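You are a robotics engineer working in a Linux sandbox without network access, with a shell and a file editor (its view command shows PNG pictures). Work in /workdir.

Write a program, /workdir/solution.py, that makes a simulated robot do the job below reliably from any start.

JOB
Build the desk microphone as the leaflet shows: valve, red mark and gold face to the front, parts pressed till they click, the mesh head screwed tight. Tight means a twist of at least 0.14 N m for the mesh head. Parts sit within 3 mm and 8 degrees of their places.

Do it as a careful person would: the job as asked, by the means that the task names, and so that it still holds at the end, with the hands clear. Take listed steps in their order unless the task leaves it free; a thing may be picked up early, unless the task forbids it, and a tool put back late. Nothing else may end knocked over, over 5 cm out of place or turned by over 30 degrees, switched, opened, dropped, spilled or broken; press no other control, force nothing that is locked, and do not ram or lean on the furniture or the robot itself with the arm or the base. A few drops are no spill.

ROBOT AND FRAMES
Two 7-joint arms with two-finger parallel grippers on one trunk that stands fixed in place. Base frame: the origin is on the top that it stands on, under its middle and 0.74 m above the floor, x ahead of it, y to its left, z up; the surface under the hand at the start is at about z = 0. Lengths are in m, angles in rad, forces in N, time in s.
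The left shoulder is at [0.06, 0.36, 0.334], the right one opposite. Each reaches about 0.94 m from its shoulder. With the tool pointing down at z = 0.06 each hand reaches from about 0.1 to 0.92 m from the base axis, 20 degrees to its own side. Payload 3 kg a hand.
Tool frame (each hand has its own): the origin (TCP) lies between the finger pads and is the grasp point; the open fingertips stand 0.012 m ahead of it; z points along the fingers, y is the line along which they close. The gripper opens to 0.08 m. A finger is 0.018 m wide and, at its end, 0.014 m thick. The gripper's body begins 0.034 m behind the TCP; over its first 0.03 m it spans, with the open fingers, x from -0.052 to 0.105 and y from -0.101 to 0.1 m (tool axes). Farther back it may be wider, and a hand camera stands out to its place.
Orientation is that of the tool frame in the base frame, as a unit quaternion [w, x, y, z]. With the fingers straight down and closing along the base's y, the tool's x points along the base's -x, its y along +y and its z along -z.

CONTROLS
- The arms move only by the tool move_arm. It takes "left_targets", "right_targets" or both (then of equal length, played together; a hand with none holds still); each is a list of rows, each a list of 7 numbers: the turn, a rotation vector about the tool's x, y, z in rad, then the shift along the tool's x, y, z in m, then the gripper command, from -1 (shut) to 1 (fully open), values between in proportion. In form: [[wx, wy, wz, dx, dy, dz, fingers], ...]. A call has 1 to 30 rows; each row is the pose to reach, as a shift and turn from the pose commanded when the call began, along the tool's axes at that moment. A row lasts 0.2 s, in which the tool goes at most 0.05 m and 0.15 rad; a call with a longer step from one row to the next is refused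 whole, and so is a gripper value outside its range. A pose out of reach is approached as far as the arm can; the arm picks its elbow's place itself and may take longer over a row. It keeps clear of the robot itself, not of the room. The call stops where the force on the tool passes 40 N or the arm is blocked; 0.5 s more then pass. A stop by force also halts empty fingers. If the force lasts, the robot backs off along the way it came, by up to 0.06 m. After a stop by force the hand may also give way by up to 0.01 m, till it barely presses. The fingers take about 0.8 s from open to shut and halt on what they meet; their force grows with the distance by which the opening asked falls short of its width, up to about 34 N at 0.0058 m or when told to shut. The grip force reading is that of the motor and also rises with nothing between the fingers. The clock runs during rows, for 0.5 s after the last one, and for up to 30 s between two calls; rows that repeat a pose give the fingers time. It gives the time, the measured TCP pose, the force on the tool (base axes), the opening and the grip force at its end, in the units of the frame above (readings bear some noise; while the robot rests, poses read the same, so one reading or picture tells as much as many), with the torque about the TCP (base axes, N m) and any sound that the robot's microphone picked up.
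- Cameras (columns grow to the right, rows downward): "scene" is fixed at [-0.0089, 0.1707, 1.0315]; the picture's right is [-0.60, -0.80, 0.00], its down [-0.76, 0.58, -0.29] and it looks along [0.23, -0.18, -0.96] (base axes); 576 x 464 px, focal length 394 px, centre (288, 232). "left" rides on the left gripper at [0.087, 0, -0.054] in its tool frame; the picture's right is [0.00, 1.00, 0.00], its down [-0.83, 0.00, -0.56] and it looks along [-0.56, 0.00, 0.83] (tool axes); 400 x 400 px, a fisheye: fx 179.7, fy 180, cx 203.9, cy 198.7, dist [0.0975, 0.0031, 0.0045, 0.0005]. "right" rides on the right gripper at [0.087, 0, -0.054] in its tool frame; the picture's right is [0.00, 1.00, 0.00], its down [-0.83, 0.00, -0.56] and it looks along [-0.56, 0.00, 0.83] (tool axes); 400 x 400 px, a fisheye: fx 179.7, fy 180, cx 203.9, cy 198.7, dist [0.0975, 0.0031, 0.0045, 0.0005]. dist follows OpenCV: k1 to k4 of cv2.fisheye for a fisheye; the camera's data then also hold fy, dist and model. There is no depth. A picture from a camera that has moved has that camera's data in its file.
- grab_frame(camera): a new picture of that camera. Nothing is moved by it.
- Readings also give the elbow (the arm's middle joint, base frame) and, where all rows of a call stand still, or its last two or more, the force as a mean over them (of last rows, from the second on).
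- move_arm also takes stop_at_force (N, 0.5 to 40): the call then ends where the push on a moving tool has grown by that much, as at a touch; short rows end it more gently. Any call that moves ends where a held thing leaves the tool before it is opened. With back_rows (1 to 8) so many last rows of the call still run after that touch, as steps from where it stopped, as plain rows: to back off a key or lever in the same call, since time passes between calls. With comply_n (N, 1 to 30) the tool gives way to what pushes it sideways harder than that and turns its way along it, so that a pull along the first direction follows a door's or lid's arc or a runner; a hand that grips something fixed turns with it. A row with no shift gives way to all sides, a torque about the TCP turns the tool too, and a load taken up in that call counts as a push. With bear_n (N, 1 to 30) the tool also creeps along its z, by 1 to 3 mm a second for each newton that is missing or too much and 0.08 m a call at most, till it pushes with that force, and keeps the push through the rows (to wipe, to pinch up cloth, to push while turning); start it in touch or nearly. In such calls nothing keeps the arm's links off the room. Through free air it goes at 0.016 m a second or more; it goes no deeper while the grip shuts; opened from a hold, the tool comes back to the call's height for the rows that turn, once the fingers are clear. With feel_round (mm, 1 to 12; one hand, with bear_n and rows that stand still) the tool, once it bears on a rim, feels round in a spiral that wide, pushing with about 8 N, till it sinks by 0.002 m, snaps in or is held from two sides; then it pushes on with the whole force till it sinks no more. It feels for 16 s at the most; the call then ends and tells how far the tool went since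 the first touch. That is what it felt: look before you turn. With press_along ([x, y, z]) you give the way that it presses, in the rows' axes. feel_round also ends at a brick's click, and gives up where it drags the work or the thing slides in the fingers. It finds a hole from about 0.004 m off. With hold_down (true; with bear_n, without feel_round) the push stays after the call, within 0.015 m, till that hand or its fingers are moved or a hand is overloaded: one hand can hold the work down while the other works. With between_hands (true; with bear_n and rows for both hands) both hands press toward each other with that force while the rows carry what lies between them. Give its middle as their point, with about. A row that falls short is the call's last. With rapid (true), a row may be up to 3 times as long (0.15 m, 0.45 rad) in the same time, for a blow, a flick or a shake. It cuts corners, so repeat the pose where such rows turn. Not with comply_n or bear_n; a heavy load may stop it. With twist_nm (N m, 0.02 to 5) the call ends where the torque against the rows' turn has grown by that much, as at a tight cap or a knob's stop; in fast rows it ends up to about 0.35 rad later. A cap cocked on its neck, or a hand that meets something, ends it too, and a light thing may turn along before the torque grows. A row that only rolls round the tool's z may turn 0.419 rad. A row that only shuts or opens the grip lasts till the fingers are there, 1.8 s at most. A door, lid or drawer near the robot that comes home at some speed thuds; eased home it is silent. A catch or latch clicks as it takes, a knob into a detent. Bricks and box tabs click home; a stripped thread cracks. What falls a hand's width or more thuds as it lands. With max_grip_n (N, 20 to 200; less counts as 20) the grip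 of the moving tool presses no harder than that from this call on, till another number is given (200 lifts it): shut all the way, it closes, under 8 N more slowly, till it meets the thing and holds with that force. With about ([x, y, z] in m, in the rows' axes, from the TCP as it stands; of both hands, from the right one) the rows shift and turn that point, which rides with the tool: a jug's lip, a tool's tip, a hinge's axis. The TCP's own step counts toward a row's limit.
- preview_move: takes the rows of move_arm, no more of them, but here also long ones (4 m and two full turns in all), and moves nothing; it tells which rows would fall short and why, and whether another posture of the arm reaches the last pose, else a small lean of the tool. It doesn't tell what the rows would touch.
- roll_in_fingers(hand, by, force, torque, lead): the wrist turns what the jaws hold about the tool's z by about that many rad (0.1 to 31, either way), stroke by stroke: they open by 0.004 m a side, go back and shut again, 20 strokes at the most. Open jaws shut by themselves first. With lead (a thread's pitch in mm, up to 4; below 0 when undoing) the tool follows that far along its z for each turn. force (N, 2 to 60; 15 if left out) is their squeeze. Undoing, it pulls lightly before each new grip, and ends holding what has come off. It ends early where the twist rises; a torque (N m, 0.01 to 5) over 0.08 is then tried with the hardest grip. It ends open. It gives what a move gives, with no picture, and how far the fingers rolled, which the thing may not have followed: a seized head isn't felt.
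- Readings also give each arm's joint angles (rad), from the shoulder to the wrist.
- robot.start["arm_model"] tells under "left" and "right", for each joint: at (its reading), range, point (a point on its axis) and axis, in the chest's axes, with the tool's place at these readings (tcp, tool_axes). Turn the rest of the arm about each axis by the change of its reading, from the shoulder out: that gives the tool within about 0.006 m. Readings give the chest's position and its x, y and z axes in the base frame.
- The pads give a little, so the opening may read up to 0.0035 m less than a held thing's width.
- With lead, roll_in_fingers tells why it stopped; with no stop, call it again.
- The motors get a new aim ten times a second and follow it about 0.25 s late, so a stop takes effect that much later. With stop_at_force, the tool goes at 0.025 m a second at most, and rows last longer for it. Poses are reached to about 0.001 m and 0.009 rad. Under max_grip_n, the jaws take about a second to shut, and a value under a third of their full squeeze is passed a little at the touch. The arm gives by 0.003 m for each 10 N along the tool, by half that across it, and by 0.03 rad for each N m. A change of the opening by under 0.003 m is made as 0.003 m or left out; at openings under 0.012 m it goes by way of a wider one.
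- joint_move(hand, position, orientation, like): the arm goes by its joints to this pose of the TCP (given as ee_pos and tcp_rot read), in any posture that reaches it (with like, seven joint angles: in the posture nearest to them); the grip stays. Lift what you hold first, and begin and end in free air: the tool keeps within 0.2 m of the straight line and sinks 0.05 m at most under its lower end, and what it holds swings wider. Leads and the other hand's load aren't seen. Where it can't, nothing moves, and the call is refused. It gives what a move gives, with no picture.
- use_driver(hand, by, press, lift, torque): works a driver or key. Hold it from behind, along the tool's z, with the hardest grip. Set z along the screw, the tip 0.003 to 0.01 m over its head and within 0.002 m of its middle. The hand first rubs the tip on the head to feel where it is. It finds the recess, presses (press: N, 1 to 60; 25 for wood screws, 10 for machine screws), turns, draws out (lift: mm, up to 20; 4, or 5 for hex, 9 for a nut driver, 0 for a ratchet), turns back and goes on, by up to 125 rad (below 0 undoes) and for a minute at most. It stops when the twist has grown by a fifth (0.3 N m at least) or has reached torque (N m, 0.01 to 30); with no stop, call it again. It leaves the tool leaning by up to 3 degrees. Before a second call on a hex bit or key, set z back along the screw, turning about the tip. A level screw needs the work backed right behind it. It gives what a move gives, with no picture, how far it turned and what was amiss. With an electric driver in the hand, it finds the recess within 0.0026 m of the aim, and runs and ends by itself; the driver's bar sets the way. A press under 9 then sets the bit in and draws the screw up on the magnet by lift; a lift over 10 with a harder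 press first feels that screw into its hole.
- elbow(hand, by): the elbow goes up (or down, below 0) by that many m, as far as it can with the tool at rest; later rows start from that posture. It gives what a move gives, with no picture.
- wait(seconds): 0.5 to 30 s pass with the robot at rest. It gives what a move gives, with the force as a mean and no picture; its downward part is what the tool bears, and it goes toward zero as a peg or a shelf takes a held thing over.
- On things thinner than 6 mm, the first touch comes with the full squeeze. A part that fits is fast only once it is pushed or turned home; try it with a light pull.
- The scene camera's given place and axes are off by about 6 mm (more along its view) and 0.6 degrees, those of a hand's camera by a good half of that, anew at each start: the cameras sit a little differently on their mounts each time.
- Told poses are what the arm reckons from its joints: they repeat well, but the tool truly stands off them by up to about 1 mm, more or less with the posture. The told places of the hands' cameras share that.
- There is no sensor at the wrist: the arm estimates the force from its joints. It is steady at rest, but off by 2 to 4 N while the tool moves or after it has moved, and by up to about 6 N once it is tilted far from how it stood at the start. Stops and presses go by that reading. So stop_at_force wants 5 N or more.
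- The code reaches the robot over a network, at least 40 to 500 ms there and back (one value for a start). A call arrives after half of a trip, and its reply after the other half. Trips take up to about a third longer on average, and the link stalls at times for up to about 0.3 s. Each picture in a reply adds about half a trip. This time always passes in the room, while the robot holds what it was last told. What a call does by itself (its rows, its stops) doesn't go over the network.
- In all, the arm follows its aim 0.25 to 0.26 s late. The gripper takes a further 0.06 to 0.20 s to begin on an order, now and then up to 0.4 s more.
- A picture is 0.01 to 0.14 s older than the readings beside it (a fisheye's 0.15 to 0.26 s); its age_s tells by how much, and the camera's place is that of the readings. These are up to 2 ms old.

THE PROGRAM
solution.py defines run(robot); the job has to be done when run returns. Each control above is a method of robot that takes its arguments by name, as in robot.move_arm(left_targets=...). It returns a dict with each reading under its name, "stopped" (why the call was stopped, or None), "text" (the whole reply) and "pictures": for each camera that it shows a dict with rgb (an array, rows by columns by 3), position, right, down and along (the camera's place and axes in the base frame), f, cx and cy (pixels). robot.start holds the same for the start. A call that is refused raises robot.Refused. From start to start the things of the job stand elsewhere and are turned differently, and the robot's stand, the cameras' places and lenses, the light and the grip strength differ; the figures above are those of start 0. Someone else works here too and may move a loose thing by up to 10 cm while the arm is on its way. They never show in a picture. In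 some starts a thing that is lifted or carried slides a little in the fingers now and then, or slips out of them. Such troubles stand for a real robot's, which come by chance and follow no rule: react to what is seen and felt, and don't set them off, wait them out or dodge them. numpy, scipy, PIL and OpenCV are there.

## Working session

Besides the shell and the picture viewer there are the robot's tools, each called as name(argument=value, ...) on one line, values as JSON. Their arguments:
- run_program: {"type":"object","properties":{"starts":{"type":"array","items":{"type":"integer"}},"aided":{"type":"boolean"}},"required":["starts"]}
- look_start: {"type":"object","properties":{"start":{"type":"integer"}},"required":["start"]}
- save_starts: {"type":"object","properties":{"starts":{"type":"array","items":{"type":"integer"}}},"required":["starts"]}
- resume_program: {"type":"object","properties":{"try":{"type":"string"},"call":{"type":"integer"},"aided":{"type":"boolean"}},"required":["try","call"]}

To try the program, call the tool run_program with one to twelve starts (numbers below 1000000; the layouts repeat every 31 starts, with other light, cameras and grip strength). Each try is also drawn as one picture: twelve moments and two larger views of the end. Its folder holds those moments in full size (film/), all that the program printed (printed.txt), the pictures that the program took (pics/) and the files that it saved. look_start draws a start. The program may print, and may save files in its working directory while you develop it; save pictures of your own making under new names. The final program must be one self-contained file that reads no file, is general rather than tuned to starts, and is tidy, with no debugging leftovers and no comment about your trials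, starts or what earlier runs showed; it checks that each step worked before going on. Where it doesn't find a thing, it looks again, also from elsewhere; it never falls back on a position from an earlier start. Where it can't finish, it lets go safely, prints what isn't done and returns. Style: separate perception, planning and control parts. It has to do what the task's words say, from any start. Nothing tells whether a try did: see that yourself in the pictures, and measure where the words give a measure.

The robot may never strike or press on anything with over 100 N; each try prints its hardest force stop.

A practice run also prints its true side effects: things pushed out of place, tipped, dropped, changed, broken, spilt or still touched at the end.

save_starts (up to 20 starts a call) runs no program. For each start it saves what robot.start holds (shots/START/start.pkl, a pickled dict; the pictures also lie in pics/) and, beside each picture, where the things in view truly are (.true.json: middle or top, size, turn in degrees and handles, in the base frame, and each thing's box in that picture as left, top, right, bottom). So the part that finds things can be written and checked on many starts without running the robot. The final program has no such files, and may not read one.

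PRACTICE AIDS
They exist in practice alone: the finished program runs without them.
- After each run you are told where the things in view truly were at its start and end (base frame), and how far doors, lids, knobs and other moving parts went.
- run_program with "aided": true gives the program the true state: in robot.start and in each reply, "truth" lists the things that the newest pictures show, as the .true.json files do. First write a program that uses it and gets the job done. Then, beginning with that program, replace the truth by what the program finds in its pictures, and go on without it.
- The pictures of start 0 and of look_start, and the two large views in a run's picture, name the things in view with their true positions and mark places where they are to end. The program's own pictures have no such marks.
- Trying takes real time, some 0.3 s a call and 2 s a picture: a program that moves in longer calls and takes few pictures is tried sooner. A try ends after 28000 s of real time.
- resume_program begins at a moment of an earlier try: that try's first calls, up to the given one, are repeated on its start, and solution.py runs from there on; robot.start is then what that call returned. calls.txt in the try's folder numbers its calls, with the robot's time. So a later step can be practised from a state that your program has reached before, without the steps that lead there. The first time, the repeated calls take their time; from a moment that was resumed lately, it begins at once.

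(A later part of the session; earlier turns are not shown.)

View /workdir/dev/m.png

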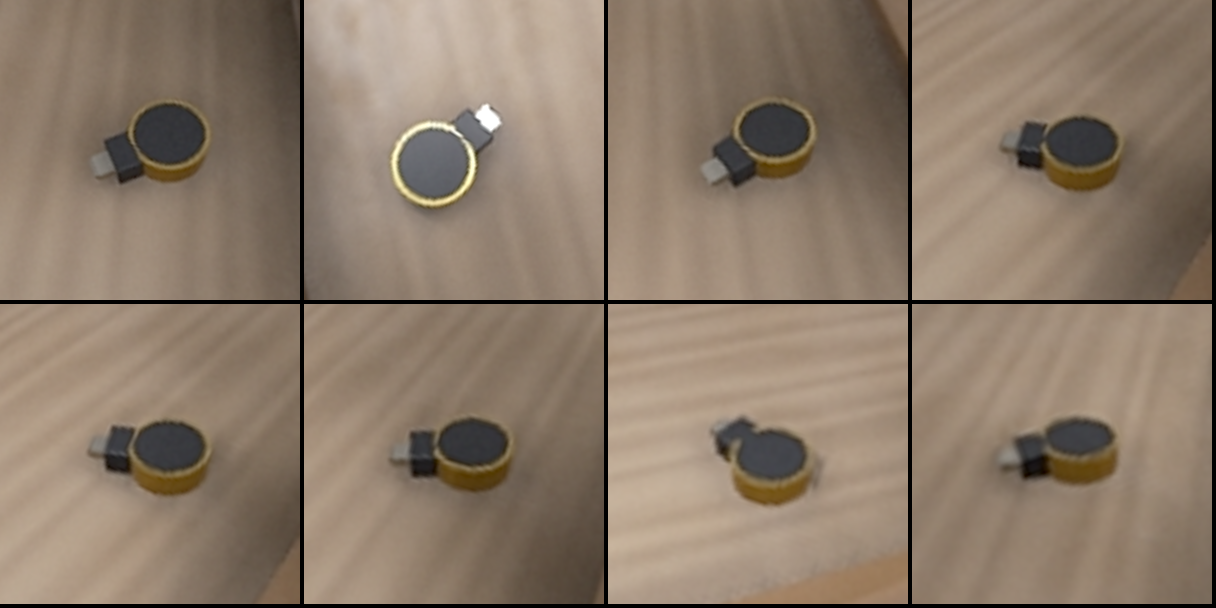

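```bash
cd /workdir; sed -n 1,130p src/3_perception.py; grep -n "^PITCHES\|^PARKING" src/4_planning.py
```

```text
# ======================================================================================
# Perception
# ======================================================================================

GRID_STEP = 3 * MM
BENCH_GRID = np.dstack(np.meshgrid(np.arange(0, 0.72, GRID_STEP), np.arange(-0.62, 0.46, GRID_STEP), [0],
                                   indexing="ij"))


class View:
    """A picture and its camera. mount takes the camera's told pose to its true one."""

    def __init__(self, picture, mount=np.eye(4), blockers=()):
        axes = np.column_stack([picture["right"], picture["down"], picture["along"]])
        self.pose = pose(picture["position"], Rotation.from_matrix(axes).as_rotvec()) @ mount
        self.picture, self.mount, self.blockers = picture, mount, list(blockers)
        self.focal = np.array([picture["f"], picture.get("fy", picture["f"])])
        self.centre = np.array([picture["cx"], picture["cy"]])
        self.lens = np.array(picture["dist"]) if picture.get("model") == "fisheye" else None
        self.rgb = np.asarray(picture["rgb"], np.float32) / 255
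        self.tones = cv2.GaussianBlur(np.sqrt(self.rgb + 0.01) * 255, (0, 0), 0.7)

    @property
    def eye(self):
        return self.pose[:3, 3]

    def behind(self, bodies):
        """The same view with more bodies in the way."""
        view = copy.copy(self)
        view.blockers = self.blockers + list(bodies)
        return view

    def remounted(self, correction):
        return View(self.picture, self.mount @ correction, self.blockers)

    @cached_property
    def colours(self):
        """Light, warmth and greenness of each pixel, less those of the bench."""
        red, green, blue = cv2.split(np.log(cv2.GaussianBlur(self.rgb, (0, 0), 0.8) + 0.03))
        colours = cv2.merge([(red + green + blue) / 3, red - blue, green - (red + blue) / 2])
        pixels = self.project(BENCH_GRID[40:150:4, 80:320:4].reshape(-1, 3))
        pixels = pixels[self.covers(pixels)]
        bench = sample(colours, pixels[None])[0] if len(pixels) > 50 else colours[100:300:4, 100:300:4].reshape(-1, 3)
        return colours - np.median(bench[bench[:, 1] >= np.median(bench[:, 1])], 0)

    @cached_property
    def bench_weights(self):
        """How much the view counts at each point of the bench's grid."""
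        coarse = BENCH_GRID[2::4, 2::4] + UP * 0.03
        seen = self.sees(coarse.reshape(-1, 3)).reshape(coarse.shape[:2])
        return cv2.resize(seen / length(coarse - self.eye) ** 2, BENCH_GRID.shape[1::-1])

    def likeness(self, colour):
        """For each pixel, the chance that it shows this colour rather than the bench or anything else."""
        def density(colour):
            mean, spread = np.array(colour, np.float32).T
            return np.exp(-0.5 * (((self.colours - mean) / spread) ** 2).sum(-1)) / spread.prod()
        own = density(colour)
        return own / (own + density(BENCH_COLOUR) + 10)

    def project(self, points, camera=None):
        camera = self.pose if camera is None else camera
        local = (points - camera[:3, 3]) @ camera[:3, :3]
        if self.lens is None:
            return self.centre + self.focal * local[..., :2] / np.maximum(local[..., 2:], 1e-6)
        radius = length(local[..., :2]) + 1e-12
        angle = np.arctan2(radius, local[..., 2])
        bent = angle * (1 + np.polyval([*self.lens[::-1], 0], angle ** 2))
        return self.centre + self.focal * local[..., :2] * (bent / radius)[..., None]

    def covers(self, pixels):
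        size = np.array(self.rgb.shape[1::-1])
        inside = ((pixels > 3) & (pixels < size - 4)).all(-1)
        return inside if self.lens is None else inside & (length(pixels - self.centre) < 205)

    def sees(self, points, own=()):
        """Which points are in the picture, clear of the blockers and not behind the bodies they lie on."""
        seen = self.covers(self.project(points))
        for body, grow in [(body, 1.5 * MM) for body in self.blockers] + [(body, -0.15 * MM) for body in own]:
            seen &= ~body.hides(points, self.eye, grow)
        return seen

    def outline(self, body, spacing=4):
        """The body's visible edges, a point every few pixels: points and directions in its own frame."""
        eye = carried(inverse(body.pose), self.eye)
        edges = [solid.edges(eye, spacing * length(eye - solid.pose[:3, 3]) / self.focal[0])
                 for solid in body.solids if solid.show]
        points, directions = (np.vstack(column) for column in zip(*edges))
        seen = self.sees(carried(body.pose, points), [body])
        return points[seen], directions[seen]

    def normals(self, points, directions):
        along = unit(self.project(points + 0.1 * MM * directions) - self.project(points))
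        return np.stack([-along[..., 1], along[..., 0]], -1)

    def nearest_edges(self, pixels, normals, reach):
        """The strongest edge within reach of each pixel along its normal, and a weight for it."""
        steps = np.arange(-reach - 1, reach + 1.01, 0.25)
        lines = pixels[:, None] + normals[:, None] * steps[:, None]
        aside = normals[:, None, ::-1] * (1, -1)
        tones = sum(sample(self.tones, lines + k * aside, cv2.INTER_CUBIC) for k in (-1, 0, 1)) / 3
        slope, steps = length(tones[:, 4:] - tones[:, :-4]), steps[3:-3]
        before, here, after = slope[:, :-2], slope[:, 1:-1], slope[:, 2:]
        merit = np.where((here >= before) & (here > after), here * np.exp(-(steps / reach) ** 2), 0)
        best = np.arange(len(pixels)), merit.argmax(1)
        curvature = np.minimum(before[best] - 2 * here[best] + after[best], -1e-6)
        offset = steps[best[1]] + np.clip(0.125 * (before[best] - after[best]) / curvature, -0.25, 0.25)
        return pixels + normals * offset[:, None], np.clip((here[best] - 3) / 9, 0, 1) * (merit[best] > 0)


def sample(image, pixels, method=cv2.INTER_LINEAR):
    """The image's values at a two-dimensional array of pixels."""
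    return cv2.remap(image, pixels.astype(np.float32), None, method, borderMode=cv2.BORDER_REPLICATE)


@dataclass
class Fit:
    pose: np.ndarray
    mount: np.ndarray   # further correction of the camera's pose
    support: float      # share of the visible edge points that the pictures bear out
    count: int          # number of visible edge points
    colour: float = 0   # how well the colours suit
    close: int = 0      # how many near views from the side took part

    @property
    def merit(self):
        return self.support + self.colour / 2


def freedom(x=0.0, y=0.0, z=0.0, roll=0.0, pitch=0.0, yaw=0.0, axes=np.eye(4)):
323:PITCHES = np.radians([0, 10, -10, 20, -20, 25, 30, -30, -40, 40, -50, -55])
326:PARKING_SPOTS = [np.array([x, y]) for x in np.arange(0.18, 0.41, 0.02) for y in np.arange(-0.22, 0.25, 0.02)]
```

```bash
cd /workdir && ls && wc -l src/*.py solution.py && cmp solution.py dev/final_b.py && echo same
```

```text
dev
pics
runs
shots
solution.py
src
start0
    28 src/0_head.py
   225 src/1_geometry.py
   212 src/2_kit.py
   392 src/3_perception.py
   465 src/4_planning.py
   173 src/5_control.py
  1002 src/6_job.py
  2455 solution.py
  4952 total
same
```

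```bash
cd /workdir && cat src/2_kit.py
```

```text
# ======================================================================================
# The kit
# ======================================================================================

FACING = pose(turn=(0, math.pi / 2, 0))  # for solids whose axis runs from front to back
ANY_SIDE = tuple(range(0, 360, 15))
BY_FACES = (90, 270)


@dataclass(frozen=True, eq=False)
class Thing:
    name: str
    solids: list                 # the first one gives its plan
    colour: tuple = ()           # light, warmth and greenness against the bench, each with its spread
    levels: tuple = (0,)         # heights at which that colour fills its plan (mm)
    keyed: bool = False          # whether its turn about z matters
    yaws: tuple = (0,)           # the turns in which its plan is looked for (degrees)
    turn_step: int = 360         # the steps in which its turn is looked for (degrees)
    slot: tuple = ()             # its place in the rack's frame (mm), if it stands there

    def at(self, place):
        return Body(self.solids, place)

    @property
    def itself(self):
        """The thing as it stands upright."""
        return self


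@dataclass(frozen=True)
class Hold:
    point: tuple                 # where the fingers hold a part (mm)
    width: float                 # its width there (mm)
    headings: tuple = ANY_SIDE   # from where the hand may come (degrees)
    setback: float = 0           # how far the pads stay back from that point, toward the camera (mm)

    @property
    def flat(self):
        """Whether the fingers meet flat faces, and so turn the part into line."""
        return len(self.headings) == 2


@dataclass(frozen=True, eq=False)
class Part(Thing):
    hold: Hold = None
    spare_holds: tuple = ()      # holds that only serve to fetch it out of a tight corner
    seat: tuple = (0, 0, 0)      # its place when home, in the foot's frame (mm)
    entry: float = 0             # how far above the seat it meets what takes it (mm)
    snug: float = 3.5            # from this height down it is past every rim (mm)
    base: Thing = None           # the part that takes it, if that is not the foot
    clicks: bool = True          # whether a latch takes it when it is home
    lean: float = 0              # how far it leans back in its slot (rad)


@dataclass(frozen=True, eq=False)
class Fallen(Part):
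    """A part as it has landed after a fall: on its side with its top toward x, or upside down."""
    part: Part = None
    rest: np.ndarray = None      # the part's pose in this one's frame

    @property
    def itself(self):
        return self.part


def fallen(part, height, radius, colour=None, ends=True):
    """A round part as it lies after a fall. It is held across, near its top, or else by its ends if they are flat."""
    rest = pose(np.array([-height / 2, 0, radius]) * MM) @ FACING
    level, toward_top = max(radius, 14), max(height / 2 - 18, 2)
    by_ends = (Hold((0, 0, max(level, 2 * radius - 6)), height, BY_FACES),) if ends else ()
    return Fallen(
        f"fallen {part.name}", [solid.moved(rest) for solid in part.solids], colour or part.colour, levels=(radius,),
        keyed=True, yaws=tuple(range(0, 180, 30)), turn_step=20, entry=part.entry, part=part, rest=rest,
        hold=Hold((toward_top, 0, level), part.hold.width, (0, 180)),
        spare_holds=(Hold((-toward_top, 0, level), part.hold.width, (0, 180)), *by_ends))


def upturned(part, height, hole, colour=None):
    """A round part that stands on its top, so that the hole in its underside shows."""
    rest = pose(UP * height * MM, (0, math.pi, 0))
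    underside = Round(0, 0, height - 1, height, part.hold.width / 2, hole, show="th")
    return Fallen(f"upturned {part.name}", [solid.moved(rest) for solid in part.solids] + [underside],
                  colour or part.colour, levels=(height,), entry=part.entry, part=part, rest=rest,
                  hold=Hold((0, 0, max(height - 18, 18)), part.hold.width))


def fallen_screen(height, slope):
    """The pop screen on its face, with the middle of its disc at a height and its stem rising at a slope."""
    rest = pose(UP * height * MM, (0, slope, 0)) @ FACING @ pose(-UP * 137.8 * MM)
    neck = Hold(tuple(carried(rest, UP * 89 * MM) / MM + UP * 8), 12.5, (0, 180))
    return Fallen("fallen pop screen", [solid.moved(rest) for solid in SCREEN.solids], SCREEN.colour, levels=(height,),
                  keyed=True, turn_step=8, entry=SCREEN.entry, part=SCREEN, rest=rest, hold=neck)


BENCH_COLOUR = ((0.03, 0.2), (-0.01, 0.06), (0, 0.012))

FOOT = Thing(
    "foot",
    [Block(0, 0, 0, 28, 124.5, 151.7, bevel=4, show="to"), Round(38, 54, 27, 28.2, 16, show="t"),
     Round(38, 54, 28, 35, 6, show="sb"), Round(12, 0, 28, 38, 10.4, show="ts"), Block(12, 0, 38, 50, 10, 10),
     Block(-47, 0, 28, 44, 16, 16, show="t"), Round(-40, 54, 28, 44, 2.5), Round(-40, -54, 28, 44, 2.5)],
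    colour=((-0.38, 0.3), (-0.57, 0.08), (-0.01, 0.015)), levels=(28,), keyed=True,
    yaws=tuple(range(-90, 90, 6)), turn_step=180)
LEAFLET = Thing(
    "leaflet",
    [Block(-82, 0, -1, 0, 29, 420), Block(70, 0, 0, 265, 50, 420),
     Block(1, 0, 0, 300, 2, 420, show="tbso", frame=pose((-96.5 * MM, 0, 0), (0, math.radians(28), 0)))],
    colour=((0.25, 0.25), (-0.32, 0.06), (-0.02, 0.015)), keyed=True, yaws=tuple(range(-45, 46, 3)))
RACK = Thing("rack", [Block(0, 0, 0, 20, 48, 260, bevel=1, show="to")], keyed=True)

RING = Part(
    "damper ring",
    [Round(0, 0, 0, 9.7, 25.1, hole=11.6, show="tbsh")],
    colour=((-0.1, 0.35), (0.74, 0.25), (0.02, 0.04)), levels=(9,),
    hold=Hold((0, 0, 14), 50), seat=(12, 0, 28), entry=22, snug=7, clicks=False)
CAN = Part(
    "transformer can",
    [Round(0, 0, 12, 24, 15.15, show="tbs"), Round(0, 0, 0, 31, 15), Round(0, 0, 31, 32, 14.1, show="t")],
    colour=((-0.1, 0.55), (-0.36, 0.12), (-0.025, 0.03)), levels=(31,),
    hold=Hold((0, 0, 16), 30), spare_holds=(Hold((0, 0, 26), 30),), seat=(38, 54, 28.5), entry=8)
FRAME = Part(
    "frame",
    [Round(0, 0, 0, 18.5, 26.9, show="tbso"), Round(0, 0, 18, 22.7, 24.3, show="to"),
     Round(-12, 0, 22, 29.4, 9.9, hole=4.8, show="th"),
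     Block(6, 19.5, 24, 82, 8, 5.5, show="so"), Block(6, -19.5, 24, 82, 8, 5.5, show="so")],
    colour=((-0.1, 0.45), (-0.25, 0.1), (0.005, 0.02)), levels=(22,), keyed=True, turn_step=10,
    hold=Hold((6, 0, 60), 45, (0, 180)), spare_holds=tuple(Hold((6, y, 68), 8, BY_FACES) for y in (19.5, -19.5)),
    seat=(12, 0, 38), entry=12, snug=8)
BOARD = Part(
    "green board",
    [Block(0, 0, 0, 56.3, 1.6, 39.7, show="tso"), Block(3.5, 0, 15, 35, 5.5, 27)],
    colour=((-0.85, 0.35), (-0.2, 0.3), (0.5, 0.17)), levels=(40,), keyed=True,
    hold=Hold((0, 0, 50), 1.6, BY_FACES), seat=(18, 0, 61), entry=60, snug=6, base=FRAME, clicks=False,
    slot=(0, 95, 8), lean=0.06)
VALVE = Part(
    "glass valve",
    [Round(0, 0, 14, 44, 9.5, bevel=8, show="tso"), Round(0, 0, 7.7, 14.4, 9.5, show="tbs"), Round(0, 0, 0, 8, 4.5)],
    colour=((-0.25, 0.35), (-0.23, 0.12), (-0.02, 0.015)), levels=(30,),
    hold=Hold((0, 0, 36), 19), seat=(0, 0, 61), entry=7, base=FRAME, slot=(0, 30, 15))
SLEEVE = Part(
    "body sleeve",
    [Round(0, 0, 0, 69.9, 27.15, hole=25.05, show="tbsh")],
    colour=((-0.2, 0.3), (-0.08, 0.07), (0.025, 0.015)), levels=(5, 65),
    hold=Hold((0, 0, 52), 54), spare_holds=(Hold((0, 0, 62), 54),),
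    seat=(12, 0, 56), entry=64, base=FRAME, clicks=False)
PLATE = Part(
    "head plate",
    [Round(0, 0, 6.4, 16.5, 26.7, show="tbso"), Round(0, 0, 0, 6, 24.5), Round(0, 0, 15, 21.2, 23.5, show="t"),
     Block(0, 0, 20, 21.3, 4, 9, show="t"), Block(-17.5, 0, 20, 21.3, 9, 6.5, show="t")],
    colour=((-0.85, 0.35), (-0.41, 0.09), (-0.05, 0.025)), levels=(17,), keyed=True,
    hold=Hold((0, 0, 19), 54), spare_holds=(Hold((0, 0, 20), 54, tuple(range(0, 360, 4)), setback=5),),
    seat=(12, 0, 120), entry=6, snug=2.8, base=SLEEVE)
CAPSULE = Part(
    "gold capsule",
    [Round(-33.6, 0, -6.1, 5.9, 15.9, show="tbs", frame=FACING),
     Round(-33.6, 0, -6.15, -6.1, 12.1, show="b", frame=FACING),
     Block(0, 0, 8, 18, 9.4, 15.4, show="so"), Block(0, 0, 0, 8, 3.6, 8.6)],
    colour=((-0.2, 0.45), (0.4, 0.3), (0.14, 0.08)), levels=(34,), keyed=True,
    hold=Hold((0, 0, 38), 12, BY_FACES), seat=(12, 0, 133), entry=8, snug=5, base=PLATE, slot=(0, -25, 12))
HEAD = Part(
    "mesh head",
    [Round(0, 0, 9, 62.5, 26.2, bevel=11, show="tso"), Round(0, 0, 0, 8.6, 27.1, show="tbs")],
    colour=((-0.3, 0.45), (-0.3, 0.15), (-0.035, 0.015)), levels=(15, 52),
    hold=Hold((0, 0, 36), 54), spare_holds=(Hold((0, 0, 46), 54),),
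    seat=(12, 0, 139.7), entry=44, base=PLATE, clicks=False)
KNOBS = [Part(
    f"{label} knob",
    [Round(0, 0, 0, 16.6, 11.1, bevel=1.3, show="tbso"), Round(0, 0, 16, 17, 7.8, show="t")],
    colour=((0.15, 0.35), (0, 0.25), (0.07, 0.06)), levels=(16,),
    hold=Hold((0, 0, 16), 22), seat=(-40, y, 30), entry=14, snug=8)
    for label, y in (("left", 54), ("right", -54))]
SCREEN = Part(
    "pop screen",
    [Round(-137.8, 0, -2.8, 2.8, 34.7, show="tbso", frame=FACING), Block(0, 0, 76.5, 103, 10.5, 12.5, show="sbo"),
     Block(0, 0, 15, 17.5, 12, 12.5, show="t"), Block(0, 0, 0, 76, 3.6, 3.8, show="so")],
    colour=((-1.25, 0.35), (-0.33, 0.12), (-0.04, 0.025)), levels=(138,), keyed=True,
    hold=Hold((0, 0, 160), 5.5, BY_FACES), seat=(-47, 0, 29), entry=15, snug=8, slot=(0, -100, 5))

SCREEN_BERTH = [Round(-137.8, 0, -7, 7, 39, frame=FACING)]  # to keep clear of: a light touch tips the screen

STEPS = [RING, CAN, FRAME, BOARD, VALVE, SLEEVE, PLATE, CAPSULE, HEAD, *KNOBS, SCREEN]
FALLEN = [fallen(CAN, 32, 15.1, colour=((-0.3, 0.35), (-1.4, 0.25), (-0.12, 0.03))),  # its blue band
          fallen(SLEEVE, 70, 27.1), fallen(HEAD, 62.5, 27, ends=False), *(fallen(knob, 17, 11.1) for knob in KNOBS),
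          upturned(CAN, 32, 6), upturned(HEAD, 62.5, 23.5, colour=((-2.1, 0.6), (-0.28, 0.3), (-0.03, 0.06))),
          fallen_screen(5.3, 0), fallen_screen(8, 0.15)]  # flat, or with its stem on the rack
HEAD_LEAD = 1.5 * MM / (2 * math.pi)  # how far the head sinks for each radian
RED_MARKS = np.array([(-17.5, 0, 21.8), (-26.9, 0, 11.5)]) * MM  # on the plate's top and on its rim

# The walls and the other jobs on the bench, in the frame of the rack, which is screwed down.
ROOM = [Block(85, -455, 0, 1500, 1500, 200), Block(515, 305, 0, 1500, 200, 2000), Round(-60, 748, 0, 70, 68),
        Block(-15, 955, 0, 200, 400, 200), Block(285, 925, 0, 270, 300, 300)]

MAST = Body([Round(0, 0, 0, 85, 45), Round(-15, 0, 0, 1100, 22, frame=pose(turn=(0, -0.1, 0)))])
MAST_BRACKET = Body([Block(-15, 0, 87, 105, 170, 54)])
ARM_BASES = Body([solid for y in (360, -360) for solid in (Round(60, y, 0, 333, 70), Block(15, y, 0, 60, 190, 180))])
ARM_GUARDS = Body([Round(60, y, 0, 152, 103) for y in (360, -360)])  # the robot keeps its hands out of these
ROBOT_BODY = [MAST, MAST_BRACKET, ARM_BASES]
CAMERA = pose((0.087, 0, -0.054)) @ pose(turn=(0, -math.radians(34), 0)) @ pose(turn=(0, 0, math.pi / 2))


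def gripper_solids(gap):
    side = gap / 2 / MM
    return [Block(0, 0, -100, -34, 44, 204)] + [
        Block(0, sign * (side + out), z0, z1, depth, width) for sign in (1, -1)
        for out, z0, z1, depth, width in ((7, -8, 12, 18, 14), (15, -34, -6, 21, 24))]


def finger_pads(gap):
    """The dark pads as the hand's camera shows them; their rounded inner faces give no edges."""
    side = gap / 2 / MM
    return [solid for sign in (1, -1) for solid in (
        Block(0, sign * (side + 4.31), -4.53, 9.18, 18.8, 8.62, show="tbso"), Block(0, sign * side, -7, 13, 22, 1))]
```

```bash
cd /workdir && sed -n 1,520p src/6_job.py
```

```text
# ======================================================================================
# The job
# ======================================================================================

LOOSE_PARTS = [part for part in STEPS if not part.slot]
MOVABLE = [FOOT, *LOOSE_PARTS, *FALLEN]

# Stand-ins for what has not been found yet.
UNSEEN_PARTS = Body([Block(250, -50, 0, 85, 440, 880)])
UNSEEN_LEAFLET = Body([Block(560, 0, 0, 266, 380, 1200)])
UNSEEN_RACK = Body([Block(315, -400, 0, 180, 60, 220), *(solid.moved(standing(0.315, -0.255)) for solid in ROOM)])


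class Bench:
    """What is known of the things on the bench."""

    def __init__(self):
        self.places = {}        # of the things that stand on the bench or in the rack
        self.fitted = {}        # poses of the parts on the microphone, in the foot's frame
        self.last_seen = {}     # for things whose place is lost: near where to look first
        self.fell = set()       # parts that may have fallen over
        self.latches = 0        # how many should be heard to hold, with the parts fitted so far
        self.held = None
        self.foot_moved = False

    def find(self, thing, place):
        self.places[thing] = place
        self.last_seen.pop(thing.itself, None)
        self.foot_moved &= thing is not FOOT

    def lose(self, thing):
        """Notes that a thing is no longer where it stood."""
        self.last_seen[thing.itself] = self.places[thing][:3, 3]
        if thing is FOOT:
            self.foot_moved = True
        else:
            del self.places[thing]

    def place(self, thing):
        return self.places[FOOT] @ self.fitted[thing] if thing in self.fitted else self.places[thing]

    def seat(self, part):
        return self.places[FOOT] @ pose(np.array(part.seat) * MM)

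    def slot(self, part):
        return in_slot(part, self.places[RACK])

    def shape(self, thing):
        """The thing as it now looks: the foot comes with the parts on it."""
        if thing is not FOOT:
            return thing
        return replace(FOOT, solids=FOOT.solids + [solid.moved(place) for part, place in self.fitted.items()
                                                   for solid in part.solids])

    def missing(self):
        known = [thing.itself for thing in (*self.places, *self.fitted, self.held) if thing]
        return [FOOT] * self.foot_moved + [part for part in STEPS if part not in known]

    def lying(self, part):
        """The part's fallen form if it does not stand upright, else None."""
        return next((thing for thing in FALLEN if thing.part is part and thing in self.places), None)

    def bodies(self, *without):
        left_out = (*without, *self.fitted) if FOOT in without else without
        return [thing.at(self.place(thing)) for thing in (*self.places, *self.fitted) if thing not in left_out]

    def surroundings(self, *without):
        room = Body(ROOM, self.places[RACK]) if RACK in self.places else UNSEEN_RACK
        return self.bodies(*without) + [Body([solid], room.pose) for solid in room.solids]

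    def obstacles(self, *without):
        bodies = self.surroundings(*without)
        if LEAFLET not in self.places:
            bodies.append(UNSEEN_LEAFLET)
        if self.missing():
            bodies.append(UNSEEN_PARTS)
        if RACK in self.places and (SCREEN in self.missing() or len(self.fitted) < STEPS.index(SCREEN)):
            bodies.append(Body(SCREEN_BERTH, self.slot(SCREEN)))
        if self.foot_moved:
            top = self.shape(FOOT).at(np.eye(4)).bounds()[1][2]
            bodies.append(Body([Round(0, 0, 0, top / MM, 160)], self.places[FOOT]))
        return bodies


class Pilot:
    """Takes the arms about, clear of everything on the bench."""

    SLIDE_ROOM = 15 * MM

    def __init__(self, rig, bench):
        self.arms, self.bench = rig.arms, bench

    def space(self, arm):
        """The arm's room as things stand. A held part gets room below it, in case it slides."""
        other, load = self.arms[other_hand(arm.hand)], arm.load
        if load:
            load = Body(load.solids + [solid.moved(pose(-UP * self.SLIDE_ROOM)) for solid in load.solids], load.pose)
        return Space(arm.hand, self.bench.obstacles(), other.joints, arm.opening, load, arm.barred)

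    def free_space(self, arm, gap, *without):
        """The room of the bare arm once it has the bench to itself."""
        return Space(arm.hand, self.bench.obstacles(*without), REST_POSTURE, gap, barred=arm.barred)

    def travel(self, arm, posture):
        path = self.space(arm).route(arm.joints, posture)
        path = fake_drop(self, arm, path)  #DEV
        stopped = arm.follow(path) if path else REFUSED
        if stopped:
            raise Trouble(f"the {arm.hand} arm did not get through: {brief(stopped)}")

    def rest(self, arm):
        if np.abs(arm.joints - REST_POSTURE).max() > 0.1:
            self.travel(arm, REST_POSTURE)

    def take_turn(self, arm):
        """Clears the bench for one arm."""
        self.rest(self.arms[other_hand(arm.hand)])

    def approach(self, arm, stroke):
        """Goes to the top of a stroke. One that cannot be got to is barred for later plans."""
        if stroke.posture is None:
            raise Trouble(f"the {arm.hand} arm has no room for that move")
        self.take_turn(arm)
        try:
            self.travel(arm, stroke.posture)
        except Trouble as trouble:
            if REFUSED in str(trouble):
                arm.barred.append(stroke.low)
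            raise

    def reach(self, arm, tool):
        """Goes to a tool pose if it is clear. Returns whether it got there."""
        stroke = best_stroke(self.space(arm), tool, 0, arm.joints, least=0)
        if stroke.posture is None:
            return False
        try:
            self.travel(arm, stroke.posture)
        except Trouble as trouble:
            log('TROUBLE', trouble)  #DEV
            return False
        return True


class Scout:
    """Finds the things with the hands' cameras and keeps the bench's record of them true."""

    OVERVIEWS = ({"right": (0.24, -0.22), "left": (0.24, 0.18)}, {"right": (0.27, -0.32), "left": (0.27, 0.02)})
    CALIBRATION_LOOKS = ((0.19, 0, 25, 20), (0.19, 70, 25, 25), (0.17, 140, 20, 15), (0.23, 70, 10, 5),
                         (0.17, -30, 35, 30), (0.2, 105, 15, 15), (0.2, 35, 30, 10), (0.22, -60, 20, 20))
    SEARCH_SPOTS = [np.array([x, y, 0.02]) for x in (0.16, 0.34) for y in (0.22, -0.04, -0.3)]
    ACROSS_RACK = (0, 15, -15, 180, 165, -165)  # headings from which the flat parts show their faces

    def __init__(self, pilot):
        self.pilot, self.arms, self.bench = pilot, pilot.arms, pilot.bench
        self.fruitless = Counter()  # searches of the whole bench that did not turn up a thing

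    def survey(self):
        """Measures both cameras and finds everything."""
        overviews = self.find_landmarks()
        views = [view for arm in self.arms.values() for view in self.calibrate(arm)]
        views += [View(view.picture, arm.mount, view.blockers) for arm, view in overviews]
        rack = filled_rack(self.bench.places[RACK])
        if view := self.peek(carried(rack.pose, UP * 0.03), headings=self.ACROSS_RACK):
            views.append(view)
            rack.pose = fit_along_rack(view, rack).pose
        found = fit(nearest_views(views, rack), rack, freedom(3 * MM, 1 * MM, yaw=0.003))
        log('rack', rack.pose, found.pose, found.support)  #DEV
        self.note_rack(found.pose)
        self.locate_missing(views)

    def note_rack(self, place):
        self.bench.places[RACK] = place
        self.bench.places.update({part: self.bench.slot(part) for part in STEPS if part.slot})

    def find_landmarks(self):
        """Finds the foot, the leaflet and the rack from high above the bench. Returns the arms' views."""
        overviews = []
        for spots in self.OVERVIEWS:
            for hand, spot in spots.items():
                if self.pilot.reach(arm := self.arms[hand], tool_pose((*spot, 0.31), 0)):
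                    overviews.append((arm, arm.look()))
            views = [view for _, view in overviews]
            foot, rack = search(views, [FOOT], ROBOT_BODY).get(FOOT), search_rack(views)
            leaflets = colour_peaks(views, LEAFLET, ROBOT_BODY, 1)
            log('landmarks', *[x for f in (foot, rack) if f for x in (f.pose, f.support)], *(leaflets[0] if leaflets else ()))  #DEV
            if foot and rack and leaflets and min(foot.support, rack.support) > 0.4:
                self.bench.places.update({FOOT: foot.pose, LEAFLET: leaflets[0][1]})
                self.note_rack(rack.pose)
                return overviews
        raise Trouble("the foot, the rack or the leaflet is not to be seen")

    def calibrate(self, arm):
        """Measures how a hand's camera sits on its mount, from looks at the foot. Returns those views."""
        self.pilot.take_turn(arm)
        foot, views, pads = self.bench.places[FOOT], [], []
        side = -1 if arm.hand == "left" else 1
        for distance, heading, tilt, ahead in self.CALIBRATION_LOOKS:
            tool = look_pose(carried(foot, UP * 0.028), distance, side * heading, tilt, ahead)
            if len(views) < 5 and self.pilot.reach(arm, tool):
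                views.append(arm.look())
                pads.append(Body(finger_pads(arm.gap), arm.tool))
        found = fit_mount(views, foot, pads) if len(views) >= 4 else None
        if found: log('calibrated', arm.hand, arm.mount @ found.mount, 'foot', found.pose, found.support, len(views))  #DEV
        if not found or found.support < 0.72:
            raise Trouble(f"the {arm.hand} camera's views of the foot do not agree")
        arm.mount, self.bench.places[FOOT] = arm.mount @ found.mount, found.pose
        return [view.remounted(found.mount) for view in views]

    def peek(self, target, earlier=(), headings=range(0, 360, 45), arms=()):
        """A slanting view of a point, away from where the earlier views were taken; None if out of reach."""
        in_the_way = [body for body in ROBOT_BODY + self.bench.bodies() if body.distance(target) > 0.015]
        options = []
        for arm in arms or [arm for arm in self.arms.values() if arm.load] or self.arms.values():
            space = Space(arm.hand, self.bench.obstacles(), REST_POSTURE, arm.opening, arm.load)
            for distance, heading, (tilt, ahead) in itertools.product((0.2, 0.28, 0.4), headings, ((25, 20), (40, 25))):
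                tool = look_pose(target, distance, heading, tilt, ahead)
                eye = carried(tool, CAMERA[:3, 3])
                if any(body.hides(target[None], eye, 0.005)[0] for body in in_the_way):
                    continue
                stroke = best_stroke(space, tool, 0, arm.joints, least=0)
                repeats = sum(length(view.eye - eye) < 0.08 for view in earlier)
                if stroke.posture is not None:
                    options.append((stroke.cost + 2 * repeats + 20 * distance - tilt / 20, arm, tool))
        for _, arm, tool in sorted(options, key=lambda option: option[0])[:3]:
            self.pilot.take_turn(arm)
            if self.pilot.reach(arm, tool):
                return self.look(arm)
        return None

    def look(self, arm):
        """A view that knows what the held part hides."""
        view = arm.look()
        return view.behind([Body(arm.load.solids, arm.tool @ arm.load.pose)]) if arm.load else view

    def search(self, things, views):
        """Looks for things all over the bench and notes the places that are sure. Returns the doubtful places."""
        shapes = {self.bench.shape(thing): thing for thing in things}
        shapes.update({thing: thing for thing in FALLEN if thing.part in things and thing.part in self.bench.fell})
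        views = [view.behind(self.bench.bodies(*things)) for view in views]
        doubtful = []
        others = ROBOT_BODY + self.bench.surroundings(*things)
        for shape, found in search(views, shapes, others, self.bench.places[RACK]).items():
            log('search', shape.name, found.pose, found.support, found.colour, found.close)  #DEV
            views_needed = 0 if shapes[shape] is FOOT else 2 if shape.itself in self.bench.fell else 1
            if (found.support >= 0.6 and found.close >= views_needed
                    or found.support >= 0.4 and found.merit >= 0.62 and found.close >= 3):
                self.bench.find(shapes[shape], found.pose)
            elif found.merit >= 0.42:
                doubtful.append(carried(found.pose, UP * 0.03))
        return doubtful

    def locate_missing(self, views=()):
        """Finds every thing whose place is not known: looks closer at doubtful places, then all over the bench."""
        views, visited = list(views), []
        hints = [np.append(self.bench.last_seen[thing][:2], 0.02)
                 for thing in self.bench.missing() if thing in self.bench.last_seen]
        spots = hints + sorted(self.SEARCH_SPOTS, key=lambda spot: sum(length(spot - hint) for hint in hints))
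        while self.bench.missing():
            doubtful = self.search(self.bench.missing(), views) if views else []
            targets = [spot for spot in doubtful if sum(length(spot - other) < 0.03 for other in visited) < 3]
            if not targets and self.bench.missing():
                if not spots:
                    self.start_afresh()
                targets = [spots.pop(0)]
            for target in targets:
                visited.append(target)
                if view := self.peek(target, views):
                    views.append(view)
                    self.drop_moved(view)

    def start_afresh(self):
        """A thing that is nowhere to be seen may have been taken for another one, so all are to be found anew."""
        names = ", ".join(thing.name for thing in self.bench.missing())
        self.bench.fell.update(self.bench.missing())
        self.fruitless[names] += 1
        if self.fruitless[names] > 2:
            raise Defect(f"nowhere to be found: {names}")
        for thing in LOOSE_PARTS + FALLEN:
            if thing in self.bench.places:
                self.bench.lose(thing)
        raise Trouble(f"not to be seen: {names}")

    def drop_moved(self, view, target=None):
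        """Refines the target's place and forgets those of things near by that have left them. Returns these things."""
        moved = []
        for thing, place in self.bench.places.items():
            if thing not in MOVABLE or thing is not target and length(place[:3, 3] - view.eye) > 0.3:
                continue
            clear = view.behind(self.bench.bodies(thing) + [part.at(self.bench.place(part))
                                                            for part in self.bench.fitted if thing is FOOT])
            found = fit_near(clear, thing, place)
            in_sight = found.count >= 20 and clear.sees(carried(place, UP[None] * thing.levels[-1] * MM))[0]
            if thing is target or found.support < 0.3 and in_sight: log('   check', thing.name, found.pose, found.support, found.count)  #DEV
            if thing is target and found.support >= (0.45 if thing is FOOT else 0.33):
                self.bench.places[thing] = best_turn([clear], thing, found.pose) if thing is PLATE else found.pose
            elif thing is target and found.count >= 12 or in_sight and found.support < 0.2:
                moved.append(thing)
        for thing in moved:
            self.bench.lose(thing)
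        return [thing.itself for thing in moved]

    def check_things(self, view, target=None):
        """Refines the target's place. Trouble if it or a thing near by has been moved."""
        if moved := self.drop_moved(view, target):
            self.search(moved, [view])
            raise Trouble("no longer in its place: " + ", ".join(thing.name for thing in moved))

    def see_standing(self, arm, part):
        """Where a part stands that is about to be taken, by a fresh look."""
        view = arm.look()
        note('standing', part=part.name, hand=arm.hand, mount=arm.mount, place=self.bench.places[part])  #DEV
        self.check_things(view, part)
        place = self.bench.places[part]
        if not part.slot:
            return place
        found = fit_racked(view.behind(self.bench.bodies(part)), part, place)
        log('   racked', found.pose, found.support, found.count)  #DEV
        if found.support < 0.3:
            self.bench.lose(part)
            raise Trouble(f"the {part.name} is not in the rack")
        tipped = lean_of(found.pose) > 2 * part.lean + 0.03
        self.bench.places[part] = found.pose if tipped else upright(found.pose, 6 * MM)
        return self.bench.places[part]

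    def see_between_fingers(self, arm, part):
        """Like see_standing, from close by. The shallower the view, the less it tells of the part's distance."""
        before, place = self.bench.places[part], self.see_standing(arm, part)
        sight = unit(place[:3, 3] - carried(arm.tool, CAMERA[:3, 3]))
        level, doubt = unit(sight * (1, 1, 0)), 0.4 / (0.4 + sight[2] ** 2)
        place = pose(doubt * ((before - place)[:3, 3] @ level) * level) @ place
        return steadied(place, before) if part is PLATE else place

    def see_face(self, arm, part):
        """Measures a flat part's place along the rack, which the hand cannot see once it stands over the part."""
        place = self.bench.places[part]
        target = carried(place, UP * part.levels[0] * MM)
        if view := self.peek(target, headings=self.ACROSS_RACK, arms=[arm]):
            found = fit_along_rack(view.behind(self.bench.bodies(part)), part.at(place @ pose(turn=(0, part.lean, 0))))
            log('   face', found.pose, found.support, found.count, view.eye * 1000)  #DEV
            if found.support >= 0.5:
                self.bench.places[part] = pose((found.pose - place)[:3, 3]) @ place

    def see_load(self, arm, view, margin):
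        """Notes where the held part sits in the fingers. Returns whether that is about where it was gripped.

        A slide counts as seen if it suits the view better by the margin.
        """
        part = self.bench.held
        note('load', part=part.name, hand=arm.hand, mount=arm.mount, held=arm.load.pose)  #DEV
        log('   TRUE SLIDE', true_slide(arm, part))  #DEV
        found = fit_held(view, arm.gripped, arm.tool)
        slid = found if part.slot else fit_slid(view, arm.gripped, arm.tool)
        log('   held', found.pose @ inverse(arm.gripped.pose), found.support, 'slid', inverse(found.pose) @ slid.pose, slid.support)  #DEV
        shift, turn = apart(slid.pose, found.pose)
        margin *= 0.7 if shift > 8 * MM else 1
        has_slid = slid.support >= max(found.support + margin, 0.55) and (shift > 2.5 * MM or turn > 0.09)
        if has_slid or found.support >= 0.35:
            arm.load = part.at(slid.pose if has_slid else found.pose)
        if part is PLATE:
            turned = inverse(arm.tool) @ best_turn([view], PLATE, arm.tool @ arm.load.pose)
            arm.load = PLATE.at(steadied(turned, arm.gripped.pose))
        return bool(part.slot) or not has_slid and found.support >= 0.5 - margin

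    def see_seat(self, arm, part, view):
        """Where the held part is to end, by a view of the foot and of the part that takes it."""
        view = view.behind([part.at(arm.tool @ arm.load.pose)])
        self.check_things(view, FOOT)
        seat = self.bench.seat(part)
        if part.base:
            base = part.base.at(self.bench.place(part.base))
            view = view.behind(self.bench.bodies(part.base))
            found = fit([view], base, freedom(0.6 * MM, 0.6 * MM), reaches=(3, 2, 1.5))
            log('   base', part.base.name, pose((found.pose - base.pose)[:3, 3]), found.support, found.count)  #DEV
            if found.support >= 0.5:
                seat = pose((found.pose - base.pose)[:3, 3]) @ seat
        return seat

    def see_turn(self, arm, place):
        """How far the plate that rests at about a place is turned from the front, by a fresh look at its mark."""
        view = arm.look().behind(self.bench.bodies())
        turned = best_turn([view], PLATE, fit_near(view, PLATE, place).pose)
        return turn_of(inverse(self.bench.seat(PLATE)) @ turned)[2]

    def see_fitted(self, arm, part):
        """Whether a part sits in its place on the microphone, as far as a fresh look shows."""
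        view = arm.look().behind(self.bench.bodies(part))
        place = self.bench.place(part)
        found = fit([view], part.at(place), freedom(1 * MM, 1 * MM, 2 * MM, yaw=0.03 * part.keyed))
        log('after', inverse(self.bench.seat(part)) @ found.pose, found.support, found.count)  #DEV
        note('after', part=part.name, hand=arm.hand, mount=arm.mount, place=place)  #DEV
        return found.count < 30 or found.support >= 0.35 and length((found.pose - place)[:3, 3]) < 3 * MM


class Fitter:
    """Takes one part at a time and presses it home."""

    FIRM, HARDEST = 13, 30  # presses: for a part without a latch, and the most for one with (N)
    HEAD_DROP = 2.5 * MM  # the head is let go just above its thread, where it centres itself
    AWKWARD = 6           # a transfer that costs more is split in two if that is easier

    def __init__(self, scout):
        self.scout, self.pilot, self.bench = scout, scout.pilot, scout.bench
        self.arms = scout.arms
        self.arm = self.hold = self.source = None  # of the part that is held
        self.badly_held = False
        self.slides = Counter()                    # how often each part has seemed to slide

    def install(self, part):
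        """One try at fitting a part, from wherever the last try ended."""
        if self.arm and not self.holds_on():
            self.note_fall()
        self.scout.locate_missing()
        if self.arm and (self.badly_held or self.hold is not part.hold):
            self.put_down()
        for _ in range(4):
            if lying := self.bench.lying(part):
                self.stand_up(lying)
                self.scout.locate_missing()
        if not self.arm:
            self.fetch(part)
        self.set_in(part)

    def note_fall(self):
        part = self.bench.held.itself
        self.bench.last_seen[part] = self.arm.tool[:3, 3]
        self.bench.fell.add(part)
        self.let_go(0)

    # ---- taking

    def transfer(self, part, holds, source, targets):
        """The best way to take a part at source and set it at one of the targets."""
        def spaces(arm, hold):
            taking = self.pilot.free_space(arm, pick_opening(hold))
            return taking, self.pilot.free_space(arm, release_opening(hold), part)

        return cheapest(plan_transfer(part, hold, source, targets, [spaces(arm, hold) for arm in self.arms.values()])
                        for hold in holds)

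    def fetch(self, part):
        """Picks a part up for setting it in; out of a tight corner, by way of a free spot on the bench."""
        if part not in self.bench.places:
            raise Trouble(f"the {part.name} does not stand upright")
        source, seat = self.bench.places[part], self.bench.seat(part)
        plan = self.transfer(part, [part.hold], source, [seat])
        if plan.cost > self.AWKWARD and not part.slot:
            for spot in parking_spots(self.bench.obstacles(part), 3):
                parking = standing(*spot, yaw_of(seat))
                detour = self.transfer(part, [part.hold, *part.spare_holds], source, [parking])
                if (detour.cost + 3 < plan.cost
                        and self.transfer(part, [part.hold], parking, [seat]).cost < self.AWKWARD):
                    self.pick(part, detour)
                    self.put_down([parking])
                    plan = self.transfer(part, [part.hold], parking, [seat])
                    break
        self.pick(part, plan)

    def righting(self, lying, source, spots):
        """The best way to stand up a part that lies at source: in its slot, or else on one of the spots.

        On a spot it is let go as straight as the hand allows.
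        """
        if lying.part.slot:
            slots = [self.bench.slot(lying.part) @ standing(0, 0, yaw) @ inverse(lying.rest) for yaw in (0, math.pi)]
            return self.transfer(lying, [lying.hold], source, slots)
        plan = Transfer()
        for share in (0.2, 0.45, 0.7):
            if plan.cost > 1.5 * self.AWKWARD:
                plan = cheapest([plan, self.transfer(lying, [lying.hold], source, righted(lying, spots, share))])
        return plan

    def stand_up(self, lying):
        """Stands a fallen part up. One that lies awkwardly for that is only laid on a free spot for now."""
        source, spots = self.bench.places[lying], parking_spots(self.bench.obstacles(lying), 3)
        plan = righting = self.righting(lying, source, spots)
        log('righting', float(plan.cost))  #DEV
        if plan.cost > 2 * self.AWKWARD:
            laid = [standing(*spot, yaw) for spot in spots for yaw in np.radians(np.arange(0, 360, 45))]
            detours = [self.transfer(lying, [lying.hold, *lying.spare_holds], source, [place]) for place in laid]
            plan = next((detour for detour in sorted(detours, key=lambda detour: detour.cost)
                         if detour.cost + 6 < plan.cost
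                         and self.righting(lying, detour.target, spots).cost < 2 * self.AWKWARD), plan)
        self.pick(lying, plan)
        if plan is righting and lying.part.slot:
            self.return_to_slot(lying, plan.target)
        else:
            self.put_down([plan.target])
            self.bench.lose(lying)

    def return_to_slot(self, lying, target):
        """Stands the held, fallen part in the rack. It swings in the fingers as it is turned upright."""
        arm, stroke = self.arm, self.stroke_to(target)
        self.pilot.approach(arm, stroke)
        self.check_hold()
        arm.load = lying.at(fit_slid(arm.look(), arm.gripped, arm.tool).pose)
        log('   swung', arm.load.pose @ inverse(arm.gripped.pose), true_slide(arm, lying.part))  #DEV
        low = target @ inverse(arm.load.pose)
        arm.settle(raised(low, (lying.entry + 4) * MM), 0.025, stop_at_force=10)
        if not self.lower(lying, low):
            self.probe(lying, low)
        self.bench.find(lying.part, self.bench.slot(lying.part))
        arm.fingers(release_opening(self.hold))
        arm.move(arm.aim @ pose((0, 0, -0.03)), 0.025, stop_at_force=10)
        self.let_go(stroke.height)

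    def pick(self, part, plan):
        if plan.hand is None:
            self.bench.lose(part)
            raise Trouble(f"neither hand can get at the {part.name}")
        log('plan', part.name, plan.hand, 'cost', float(plan.cost), 'pitch %.0f' % -math.degrees(math.asin(plan.take.low[2, 0])), plan.take.posture.round(1), 'slack %.0f' % (plan.take.slack * 1000))  #DEV
        arm, opening = self.arms[plan.hand], pick_opening(plan.hold)
        grip = inverse(self.bench.places[part]) @ plan.take.low
        arm.fingers(opening)
        if part.slot and plan.hold.flat:
            self.scout.see_face(arm, part)
        self.pilot.approach(arm, plan.take)
        low = self.scout.see_standing(arm, part) @ grip
        if best_stroke(self.pilot.free_space(arm, opening), low, plan.take.height, least=-0.005).posture is None:
            raise Trouble(f"the {part.name} has to be taken another way")
        try:
```

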